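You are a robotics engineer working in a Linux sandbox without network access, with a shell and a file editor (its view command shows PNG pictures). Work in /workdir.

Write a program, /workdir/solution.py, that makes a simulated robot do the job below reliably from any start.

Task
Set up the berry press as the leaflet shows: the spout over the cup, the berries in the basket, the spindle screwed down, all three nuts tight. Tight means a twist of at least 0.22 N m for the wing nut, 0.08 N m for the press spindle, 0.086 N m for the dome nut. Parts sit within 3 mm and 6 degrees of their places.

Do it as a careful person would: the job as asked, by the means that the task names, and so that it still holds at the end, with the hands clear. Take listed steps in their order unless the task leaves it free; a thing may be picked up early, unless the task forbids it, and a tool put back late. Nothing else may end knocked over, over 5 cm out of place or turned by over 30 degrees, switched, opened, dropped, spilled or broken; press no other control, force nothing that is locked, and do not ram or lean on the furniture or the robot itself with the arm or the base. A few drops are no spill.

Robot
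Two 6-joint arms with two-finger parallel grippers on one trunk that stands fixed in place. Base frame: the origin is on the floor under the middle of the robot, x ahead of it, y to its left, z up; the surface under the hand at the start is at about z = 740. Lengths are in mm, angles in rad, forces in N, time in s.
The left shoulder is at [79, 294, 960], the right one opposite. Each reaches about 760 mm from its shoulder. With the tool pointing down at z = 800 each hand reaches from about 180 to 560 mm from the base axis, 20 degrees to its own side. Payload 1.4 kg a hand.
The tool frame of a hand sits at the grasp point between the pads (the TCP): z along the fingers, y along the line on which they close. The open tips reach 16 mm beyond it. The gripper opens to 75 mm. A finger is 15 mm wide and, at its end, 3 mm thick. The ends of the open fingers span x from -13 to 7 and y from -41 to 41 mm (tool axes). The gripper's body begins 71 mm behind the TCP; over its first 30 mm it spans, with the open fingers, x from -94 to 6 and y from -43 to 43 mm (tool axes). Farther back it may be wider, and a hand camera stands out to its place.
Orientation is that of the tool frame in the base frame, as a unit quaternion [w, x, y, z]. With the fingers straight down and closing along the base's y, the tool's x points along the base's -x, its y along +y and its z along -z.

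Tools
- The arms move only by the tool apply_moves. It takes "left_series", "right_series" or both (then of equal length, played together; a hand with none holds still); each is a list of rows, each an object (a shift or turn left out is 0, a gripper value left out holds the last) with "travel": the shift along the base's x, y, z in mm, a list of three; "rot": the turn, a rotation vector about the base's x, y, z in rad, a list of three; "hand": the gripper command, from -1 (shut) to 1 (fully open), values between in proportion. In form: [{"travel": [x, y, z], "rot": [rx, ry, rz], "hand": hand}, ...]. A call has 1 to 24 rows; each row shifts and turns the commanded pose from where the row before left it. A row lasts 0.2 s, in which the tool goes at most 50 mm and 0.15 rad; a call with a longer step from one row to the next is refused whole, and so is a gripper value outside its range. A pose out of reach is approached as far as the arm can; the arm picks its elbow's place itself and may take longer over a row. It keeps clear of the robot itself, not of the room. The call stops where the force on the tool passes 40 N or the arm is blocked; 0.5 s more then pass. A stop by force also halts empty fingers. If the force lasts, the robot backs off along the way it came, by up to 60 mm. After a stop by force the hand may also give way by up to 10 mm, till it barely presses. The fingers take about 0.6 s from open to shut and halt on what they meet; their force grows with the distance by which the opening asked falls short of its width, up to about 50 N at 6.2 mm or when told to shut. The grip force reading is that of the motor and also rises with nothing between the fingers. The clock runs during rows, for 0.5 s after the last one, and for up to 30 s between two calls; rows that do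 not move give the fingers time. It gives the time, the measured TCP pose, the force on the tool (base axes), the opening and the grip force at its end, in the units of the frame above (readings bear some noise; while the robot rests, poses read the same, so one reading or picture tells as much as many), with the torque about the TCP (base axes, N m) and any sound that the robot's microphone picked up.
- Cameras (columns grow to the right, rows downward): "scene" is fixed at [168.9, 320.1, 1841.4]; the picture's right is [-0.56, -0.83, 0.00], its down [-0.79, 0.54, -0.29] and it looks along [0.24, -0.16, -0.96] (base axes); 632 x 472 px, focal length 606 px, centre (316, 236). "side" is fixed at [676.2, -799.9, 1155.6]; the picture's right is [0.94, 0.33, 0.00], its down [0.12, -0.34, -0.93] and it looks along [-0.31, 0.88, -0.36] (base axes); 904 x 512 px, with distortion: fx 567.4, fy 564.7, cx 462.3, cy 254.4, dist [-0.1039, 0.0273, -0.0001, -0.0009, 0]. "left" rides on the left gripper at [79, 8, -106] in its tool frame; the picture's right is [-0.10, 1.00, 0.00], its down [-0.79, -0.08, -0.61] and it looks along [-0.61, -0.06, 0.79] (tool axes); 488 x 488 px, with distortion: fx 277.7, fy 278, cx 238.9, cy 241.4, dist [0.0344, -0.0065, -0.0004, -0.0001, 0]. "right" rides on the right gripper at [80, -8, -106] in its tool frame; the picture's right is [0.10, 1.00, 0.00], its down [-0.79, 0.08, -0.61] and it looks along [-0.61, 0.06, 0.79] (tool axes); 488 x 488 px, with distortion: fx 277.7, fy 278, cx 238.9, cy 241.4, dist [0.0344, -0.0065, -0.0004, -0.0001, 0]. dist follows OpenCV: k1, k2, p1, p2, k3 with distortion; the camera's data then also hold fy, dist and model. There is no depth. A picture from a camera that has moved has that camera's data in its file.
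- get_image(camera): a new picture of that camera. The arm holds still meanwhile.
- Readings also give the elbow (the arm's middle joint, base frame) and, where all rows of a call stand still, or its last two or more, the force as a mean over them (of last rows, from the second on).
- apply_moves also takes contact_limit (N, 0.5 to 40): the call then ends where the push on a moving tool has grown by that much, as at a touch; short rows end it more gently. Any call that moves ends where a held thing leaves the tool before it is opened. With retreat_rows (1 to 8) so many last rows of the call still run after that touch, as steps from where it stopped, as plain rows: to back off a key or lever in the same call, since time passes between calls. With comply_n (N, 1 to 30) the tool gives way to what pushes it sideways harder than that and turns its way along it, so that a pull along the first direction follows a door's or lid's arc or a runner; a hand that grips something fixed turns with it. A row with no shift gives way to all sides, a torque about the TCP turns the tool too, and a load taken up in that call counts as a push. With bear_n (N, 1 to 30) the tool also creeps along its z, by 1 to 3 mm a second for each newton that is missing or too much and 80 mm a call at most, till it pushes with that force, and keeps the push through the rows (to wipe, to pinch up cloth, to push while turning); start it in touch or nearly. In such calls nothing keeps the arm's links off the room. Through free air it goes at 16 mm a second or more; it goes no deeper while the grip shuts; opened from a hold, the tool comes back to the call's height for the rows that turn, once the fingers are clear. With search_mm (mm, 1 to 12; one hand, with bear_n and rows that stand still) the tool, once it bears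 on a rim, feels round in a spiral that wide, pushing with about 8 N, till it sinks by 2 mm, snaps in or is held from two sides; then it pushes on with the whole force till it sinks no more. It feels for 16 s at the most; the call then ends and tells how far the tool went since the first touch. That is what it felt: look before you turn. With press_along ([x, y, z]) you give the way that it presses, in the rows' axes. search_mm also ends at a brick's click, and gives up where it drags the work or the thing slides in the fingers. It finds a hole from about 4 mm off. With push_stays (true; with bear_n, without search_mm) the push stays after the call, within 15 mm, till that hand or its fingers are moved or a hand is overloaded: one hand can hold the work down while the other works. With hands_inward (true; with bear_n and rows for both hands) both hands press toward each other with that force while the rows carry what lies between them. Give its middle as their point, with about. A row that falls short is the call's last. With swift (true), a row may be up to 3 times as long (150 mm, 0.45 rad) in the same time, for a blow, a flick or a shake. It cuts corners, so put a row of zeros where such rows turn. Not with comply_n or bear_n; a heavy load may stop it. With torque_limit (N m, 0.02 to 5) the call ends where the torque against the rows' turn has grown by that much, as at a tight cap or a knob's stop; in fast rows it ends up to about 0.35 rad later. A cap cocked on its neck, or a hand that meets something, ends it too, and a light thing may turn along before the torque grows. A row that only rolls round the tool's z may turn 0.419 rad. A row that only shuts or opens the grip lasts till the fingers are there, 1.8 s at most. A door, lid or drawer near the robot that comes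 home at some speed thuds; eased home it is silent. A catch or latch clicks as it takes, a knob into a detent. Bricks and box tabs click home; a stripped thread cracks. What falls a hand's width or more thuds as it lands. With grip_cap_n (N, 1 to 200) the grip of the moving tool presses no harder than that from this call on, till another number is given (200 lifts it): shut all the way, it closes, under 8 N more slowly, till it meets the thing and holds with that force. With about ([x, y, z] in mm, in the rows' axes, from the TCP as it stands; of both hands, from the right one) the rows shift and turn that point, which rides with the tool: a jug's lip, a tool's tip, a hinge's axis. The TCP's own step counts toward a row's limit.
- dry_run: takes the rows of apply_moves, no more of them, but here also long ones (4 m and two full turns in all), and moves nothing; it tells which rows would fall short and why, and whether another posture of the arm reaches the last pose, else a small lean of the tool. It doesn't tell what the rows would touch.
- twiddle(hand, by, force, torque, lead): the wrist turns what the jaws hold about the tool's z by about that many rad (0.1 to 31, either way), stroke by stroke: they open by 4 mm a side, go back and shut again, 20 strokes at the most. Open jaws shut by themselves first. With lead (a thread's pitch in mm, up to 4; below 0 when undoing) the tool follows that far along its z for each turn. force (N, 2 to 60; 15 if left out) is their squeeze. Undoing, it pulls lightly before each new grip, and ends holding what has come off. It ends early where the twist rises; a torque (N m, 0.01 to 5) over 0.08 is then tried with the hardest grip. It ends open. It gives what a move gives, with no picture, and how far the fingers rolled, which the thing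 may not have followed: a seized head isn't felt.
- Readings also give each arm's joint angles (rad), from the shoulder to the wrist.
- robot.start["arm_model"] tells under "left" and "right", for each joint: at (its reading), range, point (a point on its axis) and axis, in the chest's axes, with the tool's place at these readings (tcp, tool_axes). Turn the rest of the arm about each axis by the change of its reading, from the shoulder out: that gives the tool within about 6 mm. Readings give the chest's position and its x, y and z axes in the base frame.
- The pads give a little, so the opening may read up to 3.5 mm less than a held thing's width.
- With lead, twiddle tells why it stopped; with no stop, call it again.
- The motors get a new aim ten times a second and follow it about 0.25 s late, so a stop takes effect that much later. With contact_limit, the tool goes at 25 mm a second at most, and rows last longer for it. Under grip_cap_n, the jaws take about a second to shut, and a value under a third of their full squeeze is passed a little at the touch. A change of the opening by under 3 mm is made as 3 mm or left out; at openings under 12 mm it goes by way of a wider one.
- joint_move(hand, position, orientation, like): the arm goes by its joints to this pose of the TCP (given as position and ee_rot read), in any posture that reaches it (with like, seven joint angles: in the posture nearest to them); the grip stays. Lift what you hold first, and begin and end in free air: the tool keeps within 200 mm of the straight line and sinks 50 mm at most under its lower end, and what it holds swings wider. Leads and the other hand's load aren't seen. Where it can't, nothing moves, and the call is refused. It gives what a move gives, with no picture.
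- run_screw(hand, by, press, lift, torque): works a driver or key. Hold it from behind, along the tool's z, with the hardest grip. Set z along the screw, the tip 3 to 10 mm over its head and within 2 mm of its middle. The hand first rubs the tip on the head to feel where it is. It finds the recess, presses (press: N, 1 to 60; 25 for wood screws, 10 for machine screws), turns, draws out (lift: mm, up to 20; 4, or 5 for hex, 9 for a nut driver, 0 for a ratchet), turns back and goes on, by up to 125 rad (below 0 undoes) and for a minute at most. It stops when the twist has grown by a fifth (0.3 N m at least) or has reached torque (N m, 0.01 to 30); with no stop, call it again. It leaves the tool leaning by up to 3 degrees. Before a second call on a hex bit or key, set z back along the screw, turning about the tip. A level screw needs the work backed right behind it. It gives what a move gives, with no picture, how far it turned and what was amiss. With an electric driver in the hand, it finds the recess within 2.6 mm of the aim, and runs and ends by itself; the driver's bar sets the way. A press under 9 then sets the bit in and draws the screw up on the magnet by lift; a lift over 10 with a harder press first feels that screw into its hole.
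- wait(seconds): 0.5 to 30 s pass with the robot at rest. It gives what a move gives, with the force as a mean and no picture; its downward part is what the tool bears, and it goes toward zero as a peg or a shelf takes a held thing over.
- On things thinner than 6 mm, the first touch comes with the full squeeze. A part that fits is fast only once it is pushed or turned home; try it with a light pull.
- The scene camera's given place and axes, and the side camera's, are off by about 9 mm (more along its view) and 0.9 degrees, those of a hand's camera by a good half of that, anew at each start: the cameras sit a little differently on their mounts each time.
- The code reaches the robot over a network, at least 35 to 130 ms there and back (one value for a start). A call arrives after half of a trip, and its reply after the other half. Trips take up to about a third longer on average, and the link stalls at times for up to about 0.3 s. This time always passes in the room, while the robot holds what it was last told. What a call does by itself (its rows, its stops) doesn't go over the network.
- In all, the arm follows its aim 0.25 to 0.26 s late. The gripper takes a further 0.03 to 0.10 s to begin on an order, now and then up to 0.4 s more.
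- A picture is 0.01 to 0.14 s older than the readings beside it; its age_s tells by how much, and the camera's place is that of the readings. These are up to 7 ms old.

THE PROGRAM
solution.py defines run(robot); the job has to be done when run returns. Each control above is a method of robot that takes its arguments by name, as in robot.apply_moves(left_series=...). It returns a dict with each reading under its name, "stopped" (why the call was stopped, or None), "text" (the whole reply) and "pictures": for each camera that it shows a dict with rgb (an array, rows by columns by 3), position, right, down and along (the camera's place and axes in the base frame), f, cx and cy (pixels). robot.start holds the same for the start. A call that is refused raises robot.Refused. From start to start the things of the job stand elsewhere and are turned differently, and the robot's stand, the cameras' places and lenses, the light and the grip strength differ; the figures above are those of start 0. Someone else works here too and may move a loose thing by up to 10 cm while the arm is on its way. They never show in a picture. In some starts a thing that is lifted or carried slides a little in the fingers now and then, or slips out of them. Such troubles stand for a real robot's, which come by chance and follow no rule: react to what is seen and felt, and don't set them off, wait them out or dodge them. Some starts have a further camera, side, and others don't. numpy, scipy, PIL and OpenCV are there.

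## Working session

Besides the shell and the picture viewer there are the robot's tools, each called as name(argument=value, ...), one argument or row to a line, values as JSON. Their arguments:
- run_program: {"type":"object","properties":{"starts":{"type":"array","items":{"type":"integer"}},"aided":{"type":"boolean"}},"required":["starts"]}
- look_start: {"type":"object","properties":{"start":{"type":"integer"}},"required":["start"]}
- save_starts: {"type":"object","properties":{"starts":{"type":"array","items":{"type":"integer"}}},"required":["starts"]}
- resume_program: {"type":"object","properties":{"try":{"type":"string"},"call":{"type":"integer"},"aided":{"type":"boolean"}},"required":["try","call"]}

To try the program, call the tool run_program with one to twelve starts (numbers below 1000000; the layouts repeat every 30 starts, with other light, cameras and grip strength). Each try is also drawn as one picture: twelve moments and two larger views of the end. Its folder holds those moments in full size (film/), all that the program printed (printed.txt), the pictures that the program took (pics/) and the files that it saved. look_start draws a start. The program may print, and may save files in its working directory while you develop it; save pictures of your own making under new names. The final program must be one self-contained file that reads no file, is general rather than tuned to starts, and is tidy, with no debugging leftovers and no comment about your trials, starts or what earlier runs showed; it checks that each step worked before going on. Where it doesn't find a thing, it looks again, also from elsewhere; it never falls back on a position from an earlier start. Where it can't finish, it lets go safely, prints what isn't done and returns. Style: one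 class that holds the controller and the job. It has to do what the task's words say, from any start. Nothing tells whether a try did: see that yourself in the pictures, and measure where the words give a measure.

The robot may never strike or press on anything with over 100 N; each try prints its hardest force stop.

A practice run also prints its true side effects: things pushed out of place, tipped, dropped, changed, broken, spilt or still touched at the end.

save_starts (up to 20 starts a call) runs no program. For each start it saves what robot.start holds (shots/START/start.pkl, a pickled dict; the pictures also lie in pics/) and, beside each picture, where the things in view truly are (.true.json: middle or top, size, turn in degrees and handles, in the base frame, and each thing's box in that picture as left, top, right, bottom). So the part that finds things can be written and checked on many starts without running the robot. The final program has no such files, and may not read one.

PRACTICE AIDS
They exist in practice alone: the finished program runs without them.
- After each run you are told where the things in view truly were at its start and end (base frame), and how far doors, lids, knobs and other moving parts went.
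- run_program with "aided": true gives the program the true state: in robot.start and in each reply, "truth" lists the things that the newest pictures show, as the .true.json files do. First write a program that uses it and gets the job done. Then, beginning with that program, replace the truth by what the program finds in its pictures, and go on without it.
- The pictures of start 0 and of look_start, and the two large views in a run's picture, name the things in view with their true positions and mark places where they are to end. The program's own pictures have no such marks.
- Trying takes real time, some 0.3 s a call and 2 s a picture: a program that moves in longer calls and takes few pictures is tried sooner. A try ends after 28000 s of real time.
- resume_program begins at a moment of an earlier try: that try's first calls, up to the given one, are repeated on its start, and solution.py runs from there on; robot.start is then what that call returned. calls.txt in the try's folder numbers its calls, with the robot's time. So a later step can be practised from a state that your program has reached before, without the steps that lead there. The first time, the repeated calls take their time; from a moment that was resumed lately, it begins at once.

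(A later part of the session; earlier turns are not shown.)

```bash
cd /workdir && wc -l src/*.py
```

```text
   244 src/p1_geometry.py
   207 src/p2_models.py
   315 src/p3_vision.py
   147 src/p4_arm.py
   300 src/p5_control.py
   237 src/p6_plan.py
   284 src/p7_handle.py
   115 src/p8_screw.py
   135 src/p9_drag.py
   186 src/pa_survey.py
   122 src/pb_job.py
  2292 total
```

```bash
cd /workdir && cat src/p4_arm.py src/p5_control.py
```

```text
# ---------------------------------------------------------------- an arm

JOINT_LOW = np.array([-2.58, -1.53, 0.38, -1.535, 0.4, -2.059])
JOINT_HIGH = np.array([3.01, 2.05, 2.9, 1.535, 2.74, 2.059])
WRIST_TO_TCP = np.array([-44.0, 0.0, -166.3])
UPPER_ARM, FOREARM = 264.0, np.array([245.0, 0.0, 60.0])
STIFFNESS = np.array([80.0, 80.0, 80.0, 10.0, 10.0, 10.0]) * 1000
FRICTION = np.array([4.2, 6.5, 7.5, 6.8, 7, 6.2]) / 1000
PLAY = np.array([0.1, 0.1, 0.15, 0.2, 0.2, 0.2]) * DEG
ERROR_MEAN = np.array([0, 0, 0, 0, 0, 0, 0.6, 0, 0, 0]) * DEG
ERROR_SPREAD = np.array([1.5, 1.0, 1.0, 1.8, 2.5, 3.0, 0.4, 0.4, 0.4, 0.3]) * DEG
BODY = np.array([(-44, 0, -125, 37), (-44, 0, -166, 38), (50, 0, -118, 10), (20, 0, -122, 10),
                 *[(x, y, z, 10) for x, z in ((87, -114), (72, -119)) for y in (-12, 12)],
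                 *[(x, y, -86, 15) for x in (-80, -56, -32, -8) for y in (-29, 0, 29)]], float)
FINGER_BALLS = np.array([(x, r - 0.3, z, r)
                         for z, r in ((13, 2.4), (7, 2.7), (0, 3.2), (-8, 4), (-17, 5), (-28, 7.5), (-42, 10.5), (-60, 13))
                         for x in np.linspace(7 - r, 1.4 * r - 3.5 - 0.95 * (14.5 - z), 2 if z > 10 else 4)]
                        + [(-52, 9, -47, 9), *[(x, y, z, 8) for x, z in ((-1, -61), (-72, -58), (-87, -61)) for y in (8, 22)]])


def hand_balls(gap):
    """Balls (x, y, z, r) in the tool frame that cover the gripper, its camera and its fingers."""
    finger = FINGER_BALLS + (0, gap / 2, 0, 0)
    return np.vstack([BODY, finger, finger * (1, -1, 1, 1)])


def moved_balls(T, balls):
    return np.column_stack([apply(T, balls[:, :3]), balls[:, 3]])


class Arm:
    """What is known of one arm: its kinematics, the errors of its readings, its camera and its load.

    A "reading" is a set of joint angles as the motors count them; a pose is where the tool truly is.
    """

    def __init__(self, name, slot):
        self.name, self.slot = name, slot
        s = self.side = 1 if name == "left" else -1
        self.base = np.array([60.0, 300.0 * s, 960.0])
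        axes = [(-0.0975 * s, 0.9952, 0), (-0.7869, -0.0771 * s, -0.6123), (-0.6094, -0.0597 * s, 0.7906)]
        self.mount = pose(rot_nearest(np.transpose(axes)), (79.6, 7.9 * s, -106.5))
        self.errors = ERROR_MEAN.copy()
        self.views = self.lookouts()
        self.q = self.command = None
        self.gap, self.calls, self.tried = 75.0, 0, []
        self.load = self.load_pose = self.load_guess = self.grip = None

    def chain(self, q):
        """The tool's pose by the readings, and balls that cover the arm."""
        R = rot_z(-self.side * q[0])
        shoulder = self.base + 20 * R[:, 0]
        elbow = shoulder + R @ rot_y(q[1])[:, 2] * UPPER_ARM
        wrist = elbow + R @ rot_y(q[1] + q[2] - PI / 2) @ FOREARM
        R = R @ rot_y(q[1] + q[2] + q[3] - PI)
        knuckle = wrist - 74 * R[:, 2]
        centres = [*np.linspace(shoulder, elbow, 6)[2:], *np.linspace(elbow, wrist, 6)[1:], knuckle + 45 * R[:, 0]]
        R = R @ rot_x(self.side * (q[4] - PI / 2)) @ rot_z(self.side * q[5])
        return pose(R @ DOWN, knuckle + R @ WRIST_TO_TCP), np.column_stack([centres, np.full(10, 42.0)])

    def forward(self, q):
        return self.chain(q)[0]

    def inverse(self, T):
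        """The readings for one or many tool poses. Out of reach, the elbow's lies beyond its limit."""
        R = T[..., :3, :3] * (-1, 1, -1)
        x, y, z = np.moveaxis(T[..., :3, 3] - R @ WRIST_TO_TCP - self.base, -1, 0)
        heading = np.arctan2(y, x)
        c, s = np.cos(heading)[..., None], np.sin(heading)[..., None]
        ahead, aside = c * R[..., 0, :] + s * R[..., 1, :], c * R[..., 1, :] - s * R[..., 0, :]
        pitch = np.arctan2(ahead[..., 2], R[..., 2, 2])
        swing, roll = np.arcsin(np.clip(-aside[..., 2], -1, 1)), np.arctan2(aside[..., 0], aside[..., 1])
        r, z, length = np.hypot(x, y) - 20 + 74 * np.sin(pitch), z + 74 * np.cos(pitch), norm(FOREARM)
        bend = np.arccos(np.clip((r * r + z * z - UPPER_ARM ** 2 - length ** 2) / (2 * UPPER_ARM * length), -1, 1))
        q2 = np.arctan2(r, z) - np.arctan2(length * np.sin(bend), UPPER_ARM + length * np.cos(bend))
        q3 = bend + np.arctan2(FOREARM[2], FOREARM[0])
        side = self.side
        return np.stack([-side * heading, q2, q3, pitch - q2 - q3 + PI, PI / 2 + side * swing, side * roll], -1)

    @staticmethod
    def levers(q):
        """How much gravity bends each of the four middle joints."""
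        elbow, hand = np.sin(q[..., 1] + q[..., 2] - 0.24), np.sin(q[..., 1] + q[..., 2] + q[..., 3])
        return np.stack([0.65 * np.sin(q[..., 1]) + 0.45 * elbow + 0.15 * hand, elbow + 0.35 * hand, hand,
                         np.cos(q[..., 4])], -1)

    def friction(self, q):
        """How far each moving joint trails its command."""
        return FRICTION + (0, 0.008 * abs(self.levers(q)[0]), 0, 0, 0, 0)

    def error(self, q):
        """True minus read joint angles: fixed offsets, and sag."""
        error = np.zeros_like(q) + self.errors[:6]
        error[..., 1:5] += self.errors[6:] * self.levers(q)
        return error

    def tool(self, q=None):
        q = self.q if q is None else q
        return self.forward(q + self.error(q))

    def solve(self, T):
        """The readings at which the tool truly has the pose T."""
        q = self.inverse(T)
        return q - self.error(q - self.error(q))

    def slack(self, T):
        """How far the joint nearest to its limit is from it, with the tool at T. A straight elbow counts double."""
        q = self.solve(T)
        slack = np.minimum((q - JOINT_LOW) * (1, 1, 0.5, 1, 1, 1), JOINT_HIGH - q).min(-1)
        return np.where(self.inverse(T)[..., 2] < 0.3, -1, slack)

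    def wariness(self, tools):
        """A cost for each of the tool's poses that grows with its likeness to holds that came to nothing."""
        cost = 0
        for T in self.tried:
            cost += 3 * np.exp(-(((tools - T)[..., :3, :] / (0.5, 0.5, 0.5, 50)) ** 2).sum((-1, -2)))
        return cost

    def lookouts(self):
        """A coarse grid of the tool's poses from which its camera may look at the table."""
        poses = np.array([pose(aim((bearing + turn) * DEG, lean * DEG), self.base + rot_z(bearing * DEG) @ (reach, 0, z))
                          for bearing in np.arange(-60, 91, 15) * self.side for reach in range(190, 560, 60) for z in (-120, -50, 25, 90)
                          for lean in (-25, -10, 5, 20, 35) for turn in (-40, 0, 40)])
        return poses[(self.slack(poses) > 0.15) & (self.solve(poses)[:, 1] > -0.6)]

    def bearing(self, p):
        return np.arctan2(p[1] - self.base[1], p[0] - self.base[0])

    def distance(self, p):
        return np.hypot(p[0] - self.base[0], p[1] - self.base[1])

    def jacobian(self, q, point=None):
        """Shift and turn, for each joint, of the tool or of a point that rides with it."""
        T = self.forward(q)
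        J = np.stack([offset(self.forward(q + 1e-5 * e), T) * 1e5 for e in np.eye(6)], 1)
        if point is not None:
            J[:3] += np.cross(J[3:].T, point - T[:3, 3]).T
        return J

    def push(self, q, force):
        """How far the commands have to lead the joints for the tool to push with this force and bear its load."""
        torques = self.jacobian(q)[:3].T @ force if np.any(force) else 0
        if self.load:
            torques += self.jacobian(q, apply(self.forward(q) @ self.load_pose, self.load.centre))[2] * self.load.weight
        return torques / STIFFNESS


# ---------------------------------------------------------------- the job

RELAY_COST = 9
CATCH = 0.5
FOUND, SURE = 1.5, 3.5
SPOUT = 0.17
TRIES = 8
STAYS = 9
SHORT = "out of reach"
SEARCH = [(0, 0), (0, 0), (2.5, 0), (-2.5, 0), (0, 2), (0, -2), (0, 0), (5, 0), (-5, 0), *product((2.5, -2.5), (2.2, -2.2))]

# A part's way in one hand: the tool's pose on it at the start, then the poses of part and tool at the end.
Leg = namedtuple("Leg", "cost arm grip grasp place tool last")
# A straight pull on the post at this x of the frame, and the spots through which the frame goes.
Pull = namedtuple("Pull", "arm post heading length spots")


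class Trouble(Exception):
    """A step did not go as it should."""


class BerryPress:
    def __init__(self, robot):
        self.robot = robot
        self.left, self.right = self.arms = Arm("left", slice(0, 10)), Arm("right", slice(10, 20))
        names = ["frame", "holder", "leaflet", *STEPS]
        self.parts = {name: Part(name, slice(20 + 3 * i, 23 + 3 * i)) for i, name in enumerate(names)}
        self.frame = self.parts["frame"]
        self.covariance = np.diag(np.concatenate([ERROR_SPREAD, ERROR_SPREAD, np.ones(3 * len(names))]) ** 2)
        self.table = flat(*find_table(View(robot.start["pictures"]["scene"])))
        self.area = self.reply = None
        self.read(robot.start)
        for arm in self.arms:
            arm.command = arm.forward(arm.q)

    # ------------------------------------------------------------ controls

    def read(self, reply):
        self.reply = reply
        for arm in self.arms:
            w, *v = unit(np.array(reply[arm.name + "_ee_rot"], float))
            R = rot_exp(2 * np.arctan2(norm(v), w) * unit(np.array(v)))
            arm.q = arm.inverse(pose(R, reply[arm.name + "_position"]))
            arm.gap = reply[arm.name + "_finger_gap"]
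        return reply

    def force(self, arm):
        return np.array(self.reply[arm.name + "_contact_force"], float)

    def twist(self, arm):
        return self.reply[arm.name + "_moment"][2]

    def send(self, arm, commands, gaps=None, **options):
        """Commands a series of readings, a row for each. Returns why it stopped, if it did."""
        rows, last = [], arm.command
        for i, q in enumerate(commands):
            T = arm.forward(np.clip(q, JOINT_LOW, JOINT_HIGH))
            step = offset(T, last)
            n = int(max(norm(step[:3]) / 49, norm(step[3:]) / (0.44 if options.get("swift") else 0.148))) + 1
            row = {"travel": (step[:3] / n).tolist(), "rot": (step[3:] / n).tolist()}
            if gaps is not None and gaps[i] is not None:
                row["hand"] = float(np.clip(gaps[i] / 37.5 - 1, -1, 1))
            rows += [row] * n
            last = T
        for i in range(0, len(rows), 24):
            arm.calls += 1
            reply = self.read(self.robot.apply_moves(**{arm.name + "_series": rows[i:i + 24]}, **options))
            if reply["stopped"] or SHORT in reply["text"]:
                arm.command = arm.forward(arm.q)
                if not reply["stopped"]:
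                    dbg("   SHORT", [line for line in reply["text"].split("\n") if SHORT in line])
                    self.resync(arm)
                return reply["stopped"] or SHORT
        arm.command = last
        return None

    def resync(self, arm):
        """The robot's commanded pose creeps from call to call; this sets it to what it is meant to be."""
        v = rot_log(arm.command[:3, :3])
        turn = [float(np.cos(norm(v) / 2)), *(np.sin(norm(v) / 2) * unit(v)).tolist()]
        try:
            self.read(self.robot.joint_move(hand=arm.name, position=arm.command[:3, 3].tolist(), orientation=turn,
                                            like=np.insert(arm.inverse(arm.command), 2, 0).tolist()))
            arm.calls = 0
        except self.robot.Refused:
            pass

    def commands(self, arm, path, force=0):
        """The commands that lead the joints through these readings against friction and the load's weight."""
        commands, ways, path = [], np.zeros(6), np.array([arm.q, *path])
        for i, q in enumerate(path[1:]):
            ahead = path[i + 1:] - path[i]
            far = np.abs(ahead) > 0.003
            ways = np.where(far.any(0), np.sign(ahead[far.argmax(0), range(6)]), ways)
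            commands.append(q + ways * arm.friction(q) + arm.push(q, force))
        return commands

    def follow(self, arm, path, gap=None, force=0, **options):
        """Leads the joints through a series of readings; a stop on the way is trouble."""
        stopped = self.send(arm, self.commands(arm, path, force), [gap] * len(path), **options)
        if stopped:
            raise Trouble("the %s arm was stopped: %s" % (arm.name, stopped))

    @staticmethod
    def straight(arm, start, end, pace):
        """Readings along a straight line, about pace mm apart and closer toward the end."""
        step = offset(end, start)
        n = int(max(norm(step[:3]) / pace, norm(step[3:]) / 0.12)) + 1
        shares = [*np.arange(1, n) / n, 1 - 0.45 / n, 1 - 0.15 / n, 1] if norm(step[:3]) > 5 * n else np.arange(1, n + 1) / n
        return [arm.solve(nudged(start, step * share)) for share in shares]

    def slide(self, arm, T, pace=15.0, **options):
        self.follow(arm, self.straight(arm, arm.tool(), T, pace), **options)

    def rise(self, arm, height):
        """Lifts the tool straight up by this much, or as far as the arm reaches."""
        heights = np.arange(height, 0, -4.0)
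        within = arm.slack(np.array([shifted(arm.tool(), h * UP) for h in heights])) > -0.02
        if within.any():
            self.slide(arm, shifted(arm.tool(), heights[within][0] * UP))

    def land(self, arm, T, lead=(), tolerance=2.0):
        """Follows the readings in lead, then comes down on the pose T; again if it ends too high or aside."""
        target = T
        for _ in range(3):
            self.follow(arm, [*lead, *(arm.solve(shifted(target, h * UP)) for h in (8, 4, 1.5, 0))])
            miss = offset(T, arm.tool())[:3]
            dbg("   land", miss)
            if np.abs(miss).max() < tolerance:
                break
            target, lead = shifted(target, 0.6 * miss), [arm.solve(shifted(T, 9 * UP))]
        return miss

    def fingers(self, arm, gap, squeeze=200):
        if self.send(arm, [arm.q, arm.q], [None, gap], grip_cap_n=squeeze):
            self.send(arm, [arm.q], [gap], grip_cap_n=squeeze)

    # ------------------------------------------------------------ where things are

    def pose_of(self, part):
        for arm in self.arms:
            if arm.load is part:
                return arm.tool() @ arm.load_pose
        if part.seat is not None:
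            return self.pose_of(self.frame) @ part.seat
        return None if part.spot is None else flat(*part.spot) @ part.rest

    def standing(self, but=()):
        """The parts with known places that are in no hand."""
        return [part for part in self.parts.values()
                if (part.spot is not None or part.seat is not None) and part not in but]

    def unsettle(self, part, spread, turn):
        """Forgets what is known of a part's spot, but for this much."""
        self.covariance[part.slot] = self.covariance[:, part.slot] = 0
        self.covariance[part.slot, part.slot] = np.diag([spread, spread, turn]) ** 2

    def look(self, arm):
        view = View(self.robot.get_image(camera=arm.name)["pictures"][arm.name], arm.tool() @ arm.mount)
        view.blockers.append((finger_solids(arm.gap, 1.2) + [RAIL], arm.tool()))
        return view

    def screens(self, view, part, T):
        """The other parts that may hide this one."""
        eye = view.T[:3, 3]
        found = []
        for other in self.standing([part]) + [arm.load for arm in self.arms if arm.load not in (None, part)]:
            place = self.pose_of(other)
            ray, to = T[:3, 3] - eye, place[:3, 3] - eye
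            if norm(to - ray * np.clip(to @ ray / (ray @ ray), 0, 1)) < part.size + other.size:
                found.append((other.solids, place))
        return found

    @staticmethod
    def fit_mount(views, nominal, mount):
        """Refines a camera's pose on its hand from (view, fingers) pairs. Returns the share of edges found, and the pose."""
        prior = np.diag(1 / np.array([4, 4, 4, 0.005, 0.005, 0.005]) ** 2)
        for spread in (12, 9, 6, 4, 3, 2, 1.5, 1, 1):
            rows = []
            for view, solids in views:
                view.T, view.blockers = mount, []
                points, pixels, normals, weights = view.samples(solids, pose())
                distance, clear = view.nearest_edges(pixels, normals, spread)
                G = np.stack([((pixels - view.project(points + 0.01 * e)) * normals).sum(1) * 100 for e in np.eye(3)], 1)
                rows.append(np.column_stack([G, np.cross(points - mount[:3, 3], G), distance, weights * clear]))
            rows = np.vstack(rows)
            J, distance, x = rows[:, :6], rows[:, 6], np.zeros(6)
            for _ in range(4):
                trust = rows[:, 7] / (1 + (2 * (distance - J @ x) / spread) ** 2) ** 1.5 * 1.3 / spread ** 2
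                x = np.linalg.solve(J.T * trust @ J + prior, J.T * trust @ distance - prior @ offset(mount, nominal))
            mount = nudged(mount, x)
        return (rows[:, 7] * (np.abs(distance - J @ x) < 0.7)).sum() / rows[:, 7].sum(), mount

    def find_mount(self, arm):
        """Finds where the camera sits on the hand from pictures of the fingers at two openings."""
        views, best = [], (0, arm.mount)
        for gap in (30, 75):
            self.fingers(arm, gap)
            views.append((View(self.robot.get_image(camera=arm.name)["pictures"][arm.name]), finger_solids(gap)))
        for shift in sorted(product((0, -7, 7), repeat=3), key=norm):
            if best[0] < 0.9:
                best = max(best, self.fit_mount(views, arm.mount, shifted(arm.mount, shift)), key=lambda fit: fit[0])
        dbg("mount", best[0])
        arm.mount = best[1]

    def expect(self, arm, part):
        """How a part's seeming pose depends on what is unknown, and the covariance of that pose."""
        p = self.pose_of(part)[:3, 3]
        J = arm.jacobian(arm.q, p)
        H = np.zeros((6, len(self.covariance)))
        H[:, arm.slot] = -np.hstack([J, J[:, 1:5] * arm.levers(arm.q)])
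        H[:, part.slot] = np.transpose([np.eye(6)[0], np.eye(6)[1], [part.spot[1] - p[1], p[0] - part.spot[0], 0, 0, 0, 1]])
        return H, H @ self.covariance @ H.T + J * PLAY ** 2 @ J.T + np.diag([0.3] * 3 + [0.003] * 3) ** 2

    def sight(self, arm, view, part, start=None, hopeless=0.0):
        """Fits a part on the table to a hand's picture, and learns from it about the part and the arm.

        Returns where the part is for this hand, or None where it isn't seen as expected. A frame
        that fits badly, but for more than the hopeless share, puts the arm's calibration in doubt.
        """
        mean = self.pose_of(part)
        H, S = self.expect(arm, part)
        others = self.screens(view, part, mean)
        if start is None:
            radius = np.clip(2.5 * np.sqrt(max(S[0, 0], S[1, 1])), 4, 45)
            turn = 0 if part.yaws > 4 else min(2.5 * np.sqrt(S[5, 5]), PI)
            step = min(3 / part.size, 0.2) * (1 + turn)
            poses = [flat(*part.spot + (0, 0, k * step)) @ part.rest for k in np.arange(-(turn // step), turn // step + 1)]
            heights = np.array([-1.5, 0, 1.5]) * np.sqrt(S[2, 2]) if S[2, 2] > 9 else [0]
            found = view.search(part.solids, poses, disc_of_shifts(radius, max(1.0, radius / 22), heights), others)
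            start = found[0][1] if found else mean
        spreads = (6, 4, 3, 2, 1.5, 1, 1) if S[3, 3] + S[4, 4] > 0.02 ** 2 and part.size > 60 else (3, 2, 1.5, 1.2, 1, 1)
        T, left, share = view.fit(part.solids, start, mean, S, others, spreads)
        if part is self.frame and hopeless < share < 0.6:
            doubt = np.zeros(len(self.covariance))
            doubt[arm.slot], doubt[part.slot] = ERROR_SPREAD ** 2, (12 ** 2, 12 ** 2, 0.06 ** 2)
            rival = view.hunt(part.solids, T, mean, S + H * doubt @ H.T, others)
            dbg("   hunt %.2f %.2f" % (share, rival[2]))
            if rival[2] > max(share + 0.06, 0.52):
                dbg("   RECAL", show(offset(rival[0], T)))
                (T, left, share), S = rival, S + H * doubt @ H.T
                self.covariance += np.diag(doubt)
        x = offset(T, mean)
        self.note(view, part, T, others, share, x, x @ inv(S) @ x)
        if share < part.enough * (1 if part is self.frame else 0.8) or x @ inv(S) @ x > 30:
            return None
        gain = self.covariance @ H.T @ inv(S)
        self.covariance -= gain @ (S - left) @ gain.T
        change, before = gain @ x, arm.tool()
        for each in self.arms:
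            each.errors += change[each.slot]
        for each in self.parts.values():
            if each.spot is not None:
                each.spot += change[each.slot]
        shift = arm.tool() @ inv(before)
        view.T = shift @ view.T
        view.blockers[-1] = view.blockers[-1][0], arm.tool()
        return shift @ T

    def pinpoint(self, arm, part):
        """Finds a part near its known place in a new picture. Returns where it is for this hand, or None."""
        if part.seat is not None:
            return self.look_at_press(arm)[1] @ part.seat
        view, known = self.look(arm), self.pose_of(part)
        others = self.screens(view, part, known)
        odds, T = view.match_near(part, known, others)
        matches = [(odds + 2, T)] + view.match(part, np.append(part.spot[:2], TABLE), 45, others)
        dbg("   pinpoint", [(round(float(odds), 1), part.spot_at(T) - part.spot) for odds, T in matches])
        matches = [(odds + 2 * (abs(part.spot_at(T) - part.spot)[2] < 0.3), T) for odds, T in matches if odds > -1.2]
        if not matches:
            return None
        T = max(matches, key=lambda match: match[0])[1] @ inv(part.rest)
        part.spot = part.spot_at(T @ part.rest)
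        self.unsettle(part, 10, 0.15)
        return self.sight(arm, view, part, flat(*part.spot, T[2, 3]) @ part.rest)

    def refit(self, view, part, mean, spread, lean, turn, axes=np.eye(3)):
        """Fits a part that is near the pose mean. Returns its pose, and the share of its edges found."""
        others = self.screens(view, part, mean)
        covariance = np.diag([0, 0, 0, lean, lean, turn]) ** 2.0
        covariance[:3, :3] = axes * np.square(spread) @ axes.T
        shifts = disc_of_shifts(2.5, 0.25) * spread @ axes.T
        step = 2 / part.size
        poses = [mean @ pose(rot_z(k * step)) for k in np.arange(-(2 * turn // step), 2 * turn // step + 1)]
        found = view.search(part.solids, poses, shifts, others)
        if not found:
            return mean, 0.0
        T, _, share = view.fit(part.solids, found[0][1], mean, covariance, others)
        if part.kind == "pan":
            score, start = max(view.spout_turns(part, T, 0.35, others), key=lambda item: item[0], default=(0, T))
            dbg("   spout %.2f %.1f" % (score, offset(start, T)[5] / DEG))
            if score > SPOUT:
                T, _, share = view.fit(part.solids, start, mean @ inv(T) @ start, covariance, others)
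        self.note(view, part, T, others, share, offset(T, mean), 0)
        return T, share

    def note(self, *_):
        pass
```

```bash
cd /workdir && cat src/p6_plan.py
```

```text
    # ------------------------------------------------------------ keeping clear

    def clearance(self, balls, but=(), extra=()):
        """How far each ball (x, y, z, r) is from the table, the things on it and the walls that may border it."""
        points, radii = balls[:, :3], balls[:, 3]
        beyond = np.abs(points) - STAND
        stand = norm(np.maximum(beyond, 0), axis=1) + np.minimum(beyond.max(1), 0)
        x, y, z = apply(inv(self.table), points).T
        gaps = np.minimum(np.min([z, stand, TABLE_HALF[0] - x, TABLE_HALF[1] - y, TABLE_HALF[1] + 110 + y], 0) - radii, 60)
        for part, T in [(part, self.pose_of(part)) for part in self.standing(but)] + list(extra):
            near = norm(points - T[:3, 3], axis=1) - radii < part.size + 40
            if near.any():
                local = apply(inv(T), points[near])
                distances = np.min([solid.distance(local) for solid in part.solids], 0) - 10 * (part.kind == "leaflet")
                gaps[near] = np.minimum(gaps[near], distances - radii[near])
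        return gaps

    def room(self, arm, path, gap, but=(), load=True):
        """For each reading of a path, how far the arm, its hand and its load are from anything."""
        hand = hand_balls(gap)
        if arm.load and load:
            cloud = apply(arm.load_pose, arm.load.cloud)
            hand = np.vstack([hand, np.column_stack([cloud, np.ones(len(cloud))])])
        balls = []
        for q in path:
            T, links = arm.chain(q + arm.error(q))
            balls.append(np.vstack([moved_balls(T, hand), links]))
        return self.clearance(np.vstack(balls), but).reshape(len(path), -1).min(1)

    @staticmethod
    def raised(arm, T, z):
        """Readings with the tool at height z above T, leant out or drawn back as far as it takes."""
        T = shifted(T, (z - T[2, 3]) * UP)
        outward, aside, _ = rot_z(arm.bearing(T[:3, 3])).T
        choices = sorted(((lean, back) for lean in range(0, 50, 3) for back in range(0, 200, 15)),
                         key=lambda c: 3 * c[0] + c[1])
        poses = np.array([shifted(turned(T, T[:3, 3], -aside * lean * DEG), -back * outward) for lean, back in choices])
        slack = arm.slack(poses)
        return arm.solve(poses[np.argmax(np.minimum(slack, 0.15))])

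    @staticmethod
    def room_wanted(room, way):
        """The room that a path should have after this much way from an end at which it has this room."""
        return np.minimum(18, min(room, 0.7 * room) - 1 + 0.2 * way)

    def way_up(self, arm, T, gap):
        """The drift to the side, for each mm of height, with which the hand best gets clear of the pose T."""
        heights, options = np.arange(0, 141, 10), []
        for drift in [0, *(0.45 * rot_z(k * PI / 4)[:, 0] for k in range(8))]:
            path = [arm.solve(T), *(self.raised(arm, shifted(T, h * drift), T[2, 3] + h) for h in heights[1:])]
            room = self.room(arm, path, gap)
            options.append(((room - self.room_wanted(room[0], heights))[1:].min(), drift))
            if options[0][0] > 0:
                break
        return max(options, key=lambda option: option[0])[1]

    def route(self, arm, goal, gap):
        """Corner readings of a way to the pose goal (up, across and down again), and whether it is a narrow one."""
        start = arm.tool()
        hang = 16 if arm.load is None else max(16, *(start[2, 3] - apply(start @ arm.load_pose, arm.load.cloud)[:, 2]))
        low, top = TABLE + 85 + hang, max(start[2, 3], goal[2, 3])
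        near = norm(offset(goal, start)[:3]) < 70
        heights = [*np.arange(max(low, top), max(top + 90, TABLE + 250 + hang), 20), *np.arange(low - 15, top, -15)]
        ends, best = [(T, self.way_up(arm, T, gap)) for T in (start, goal)], (-15, None)
        for z in [0] * bool(near) + heights:
            up, down = ([self.raised(arm, shifted(T, min(h - T[2, 3], 140) * drift), h) for h in np.arange(z, T[2, 3] + 8, -30)]
                        for T, drift in ends)
            corners = np.array([arm.q, *up[::-1], *down, arm.solve(goal)])
            path, way = self.resample(arm, corners, 10, 0.1)
            room = self.room(arm, path, gap)
            spare = (room - np.minimum(self.room_wanted(room[0], way), self.room_wanted(room[-1], way[-1] - way))).min()
            if spare >= 0:
                return corners, False
            best = max(best, (spare, corners), key=lambda item: item[0])
        if best[1] is None:
            raise Trouble("no clear way for the %s arm" % arm.name)
        return best[1], True

    @staticmethod
    def resample(arm, corners, mm, rad, ease=False):
        """Readings along the corners, at most so far apart, and the way in mm to each."""
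        points = np.array([arm.forward(q)[:3, 3] for q in corners])
        turns = np.abs(np.diff(corners, axis=0)) * (2.2, 2.2, 2, 1.3, 1.3, 1)
        marks = np.append(0, np.cumsum(np.maximum(norm(np.diff(points, axis=0), axis=1) / mm, turns.max(1) / rad) + 1e-6))
        n = int(marks[-1]) + 1
        ticks = np.arange(n + 1.0)
        if ease:
            ticks = np.unique(np.clip([0.35, *np.arange(1, n - 0.9), n - 0.9, n - 0.4, n - 0.12, n], 0.35, n))
        ticks *= marks[-1] / n
        return np.stack([np.interp(ticks, marks, joint) for joint in corners.T], 1), ticks * mm

    def travel(self, arm, goal, gap=None):
        """Takes the tool to the pose goal on a clear way, and sets the opening once it is under way."""
        for _ in range(3):
            corners, narrow = self.route(arm, goal, max(gap or 0, arm.gap))
            slowly = narrow or corners[:, 2].min() < 0.62
            path = list(self.resample(arm, corners, *((18, 0.15) if slowly else (42, 0.3)), ease=True)[0])
            gaps = [None if i < min(2, len(path) - 1) else gap for i in range(len(path))]
            stopped = self.send(arm, self.commands(arm, path), gaps, swift=True)
            if stopped and stopped != SHORT:
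                reached = norm(np.array(path) - arm.q, axis=1).argmin()
                self.resync(arm)
                self.send(arm, self.commands(arm, path[max(reached - 2, 0):reached][::-1]))
                raise Trouble("the %s arm was stopped: %s" % (arm.name, stopped))
            there = norm(offset(arm.tool(), goal) * (1, 1, 1, 200, 200, 200)) < 22
            if not there:
                dbg("   fell short", show(offset(arm.tool(), goal)), arm.q)
                arm.command = arm.forward(arm.q)
            if arm.calls > 5 or not there:
                self.resync(arm)
            if there:
                return
        raise Trouble("the %s arm fell short" % arm.name)

    def home(self, arm):
        """Where a hand waits: high, drawn in, and as far to its side as the walls allow."""
        for heading in np.arange(50, 0, -12) * DEG * arm.side:
            T = pose(aim(heading, 5 * DEG), arm.base + rot_z(heading) @ (215, 0, 35))
            if self.room(arm, [arm.solve(T)], 75).min() > 35:
                break
        return T

    def park(self, arm):
        if norm(offset(arm.tool(), self.home(arm))[:3]) > 30:
            self.travel(arm, self.home(arm))

    def make_way(self, arm):
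        """Parks the other arm."""
        self.park(self.right if arm is self.left else self.left)

    # ------------------------------------------------------------ choosing holds

    @staticmethod
    def hold_costs(arm, grip, poses, rise):
        """The cost of each hold (grasp, turn) on a part at these poses; infinite where it is out of reach."""
        tools = np.asarray(poses)[..., None, None, :, :] @ grip.grasps
        slack = np.minimum(arm.slack(tools), arm.slack(shifted(tools, rise * UP)))
        lowest = (tools[..., 2, :3] @ BODY[:, :3].T + tools[..., 2, 3:] - BODY[:, 3]).min(-1)
        lean = np.arctan2(-tools[..., 2, 0], -tools[..., 2, 2])
        able = (slack > 0.03) & (np.abs(tools[..., 2, 1]) < 0.15) & (lowest > TABLE + 1.5) & (np.abs(lean) < 72 * DEG)
        cost = ((lean / DEG - 8) / 30) ** 2 + (np.maximum(lean / DEG - 59, 0) / 2.5) ** 2
        cost += 0.15 / np.maximum(slack, 0.03) + 0.1 * arm.solve(tools)[..., 5] ** 2
        return np.where(able, cost + grip.strains[:, None] + arm.wariness(tools), np.inf)

    def clear_hold(self, arm, part, T, grasps, costs, rise, gap):
        """The cheapest of the grasps that touches nothing else, as (cost, tool pose), or None."""
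        best = None
        for turn in np.argsort(costs):
            if not np.isfinite(costs[turn]) or best and costs[turn] > best[0]:
                break
            tool = T @ grasps[turn]
            balls = np.vstack([moved_balls(tool, hand_balls(gap)), arm.chain(arm.inverse(tool))[1]])
            balls = np.vstack([balls + (0, 0, z, 0) for z in np.linspace(0, rise, int(rise / 25) + 2)])
            high = balls[:, 2] - balls[:, 3] > tool[2, 3] - 4
            gaps = self.clearance(balls, [part])
            if gaps.min() > -1.5 and gaps[high].min() > 3:
                option = costs[turn] + 12 / min(gaps[high].min(), 24), tool
                best = option if best is None or option[0] < best[0] else best
        return best

    def clear_holds(self, arm, part, grip, poses, rise, gap, turn=0):
        """For each grasp its least cost at any of the poses, and the (part's pose, tool's pose) of that.

        The arm has to be able to give the part this turn, too.
        """
        costs = self.hold_costs(arm, grip, poses, rise)
        if turn:
            costs = np.maximum(costs, self.hold_costs(arm, grip, poses @ pose(rot_z(turn)), rise))
        least, holds = np.full(len(grip.grasps), np.inf), {}
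        for k, grasps in enumerate(grip.grasps):
            for i in np.argsort(costs[:, k].min(1)):
                if costs[i, k].min() < least[k]:
                    option = self.clear_hold(arm, part, poses[i], grasps, costs[i, k], rise, gap)
                    if option and option[0] < least[k]:
                        least[k], holds[k] = option[0], (poses[i], option[1])
        return least, holds

    def can_take(self, part):
        """Whether any hand can get at a part as it lies."""
        return any(self.clear_holds(arm, part, grip, [self.pose_of(part)], part.lift(grip), grip.open)[1]
                   for grip in part.grips for arm in self.arms)

    def free_spots(self, part, keep_out=()):
        """Poses at which a part may be put down on the table, and a cost for each."""
        grid = np.array([(x, y) for x in range(200, 640, 30) for y in range(-480, 481, 30)], float)
        taken = [other.footprint(self.pose_of(other)) for other in self.standing([part])] + list(keep_out)
        here, poses, costs = self.pose_of(part)[:2, 3], [], []
        for yaw in np.arange(0, 2 * PI / part.yaws - 1e-6, 30 * DEG):
            rim = part.footprint(pose(rot_z(yaw)) @ part.rest)
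            points = grid[:, None] + np.vstack([rim, rim.mean(0)])
            free = np.min([outside(outline, points).min(1) for outline in taken], 0)
            for i in np.flatnonzero((free > 18) & (outside(self.area, points).max(1) < -5)):
                poses.append(flat(*grid[i], yaw) @ part.rest)
                costs.append(60 / min(free[i], 70) + norm(grid[i] - here) / 400)
        some = np.argsort(costs)[::len(costs) * part.grip.grasps[..., 0, 0].size // 150000 + 1]
        return np.array(poses)[some], np.array(costs)[some]

    def plan_carry(self, part, ends, keep_out=()):
        """The first leg of the cheapest way to an end, by way of the table where need be.

        ends gives for each arm the cost and the hold of each grasp at the end of the way.
        """
        here = self.pose_of(part)

        def takes_with(grip):
            return {arm: self.clear_holds(arm, part, grip, [here], part.lift(grip), grip.open) for arm in self.arms}

        def spot_costs_with(grip):
            return np.array([self.hold_costs(arm, grip, spots, part.lift(grip)) for arm in self.arms])

        takes = takes_with(part.grip)
        legs = [Leg(takes[arm][0][k] + ends[arm][0][k], arm, part.grip, inv(here) @ takes[arm][1][k][1], *ends[arm][1][k], True)
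                for arm in self.arms for k in takes[arm][1] if k in ends[arm][1]]
        if min([leg.cost for leg in legs], default=np.inf) > RELAY_COST:
            spots, spot_costs = self.free_spots(part, keep_out)
            costs = spot_costs_with(part.grip)
            onward = np.array([ends[arm][0] for arm in self.arms])[:, None]
            for _ in range(3):
                rest = (costs.min(3) + onward).min((0, 2)) + spot_costs + RELAY_COST
                onward = np.minimum(onward, (costs.min(3) + rest[:, None]).min(1, keepdims=True))
            for grip in part.grips:
                if grip is not part.grip:
                    if any(leg.grip is part.grip for leg in legs):
                        break
                    takes, costs = takes_with(grip), spot_costs_with(grip)
                totals = np.array([takes[arm][0] for arm in self.arms])[:, None] + costs.min(3) + rest[:, None]
                for i, spot, k in zip(*np.unravel_index(np.argsort(totals, None)[:150], totals.shape)):
                    arm = self.arms[i]
                    option = np.isfinite(totals[i, spot, k]) and self.clear_hold(
                        arm, part, spots[spot], grip.grasps[k], costs[i, spot, k], part.lift(grip), grip.open)
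                    if option:
                        legs.append(Leg(totals[i, spot, k], arm, grip, inv(here) @ takes[arm][1][k][1], spots[spot], option[1], False))
                        break
        if not legs:
            raise Trouble("no hand can carry the " + part.name)
        return min(legs, key=lambda leg: leg.cost)
```

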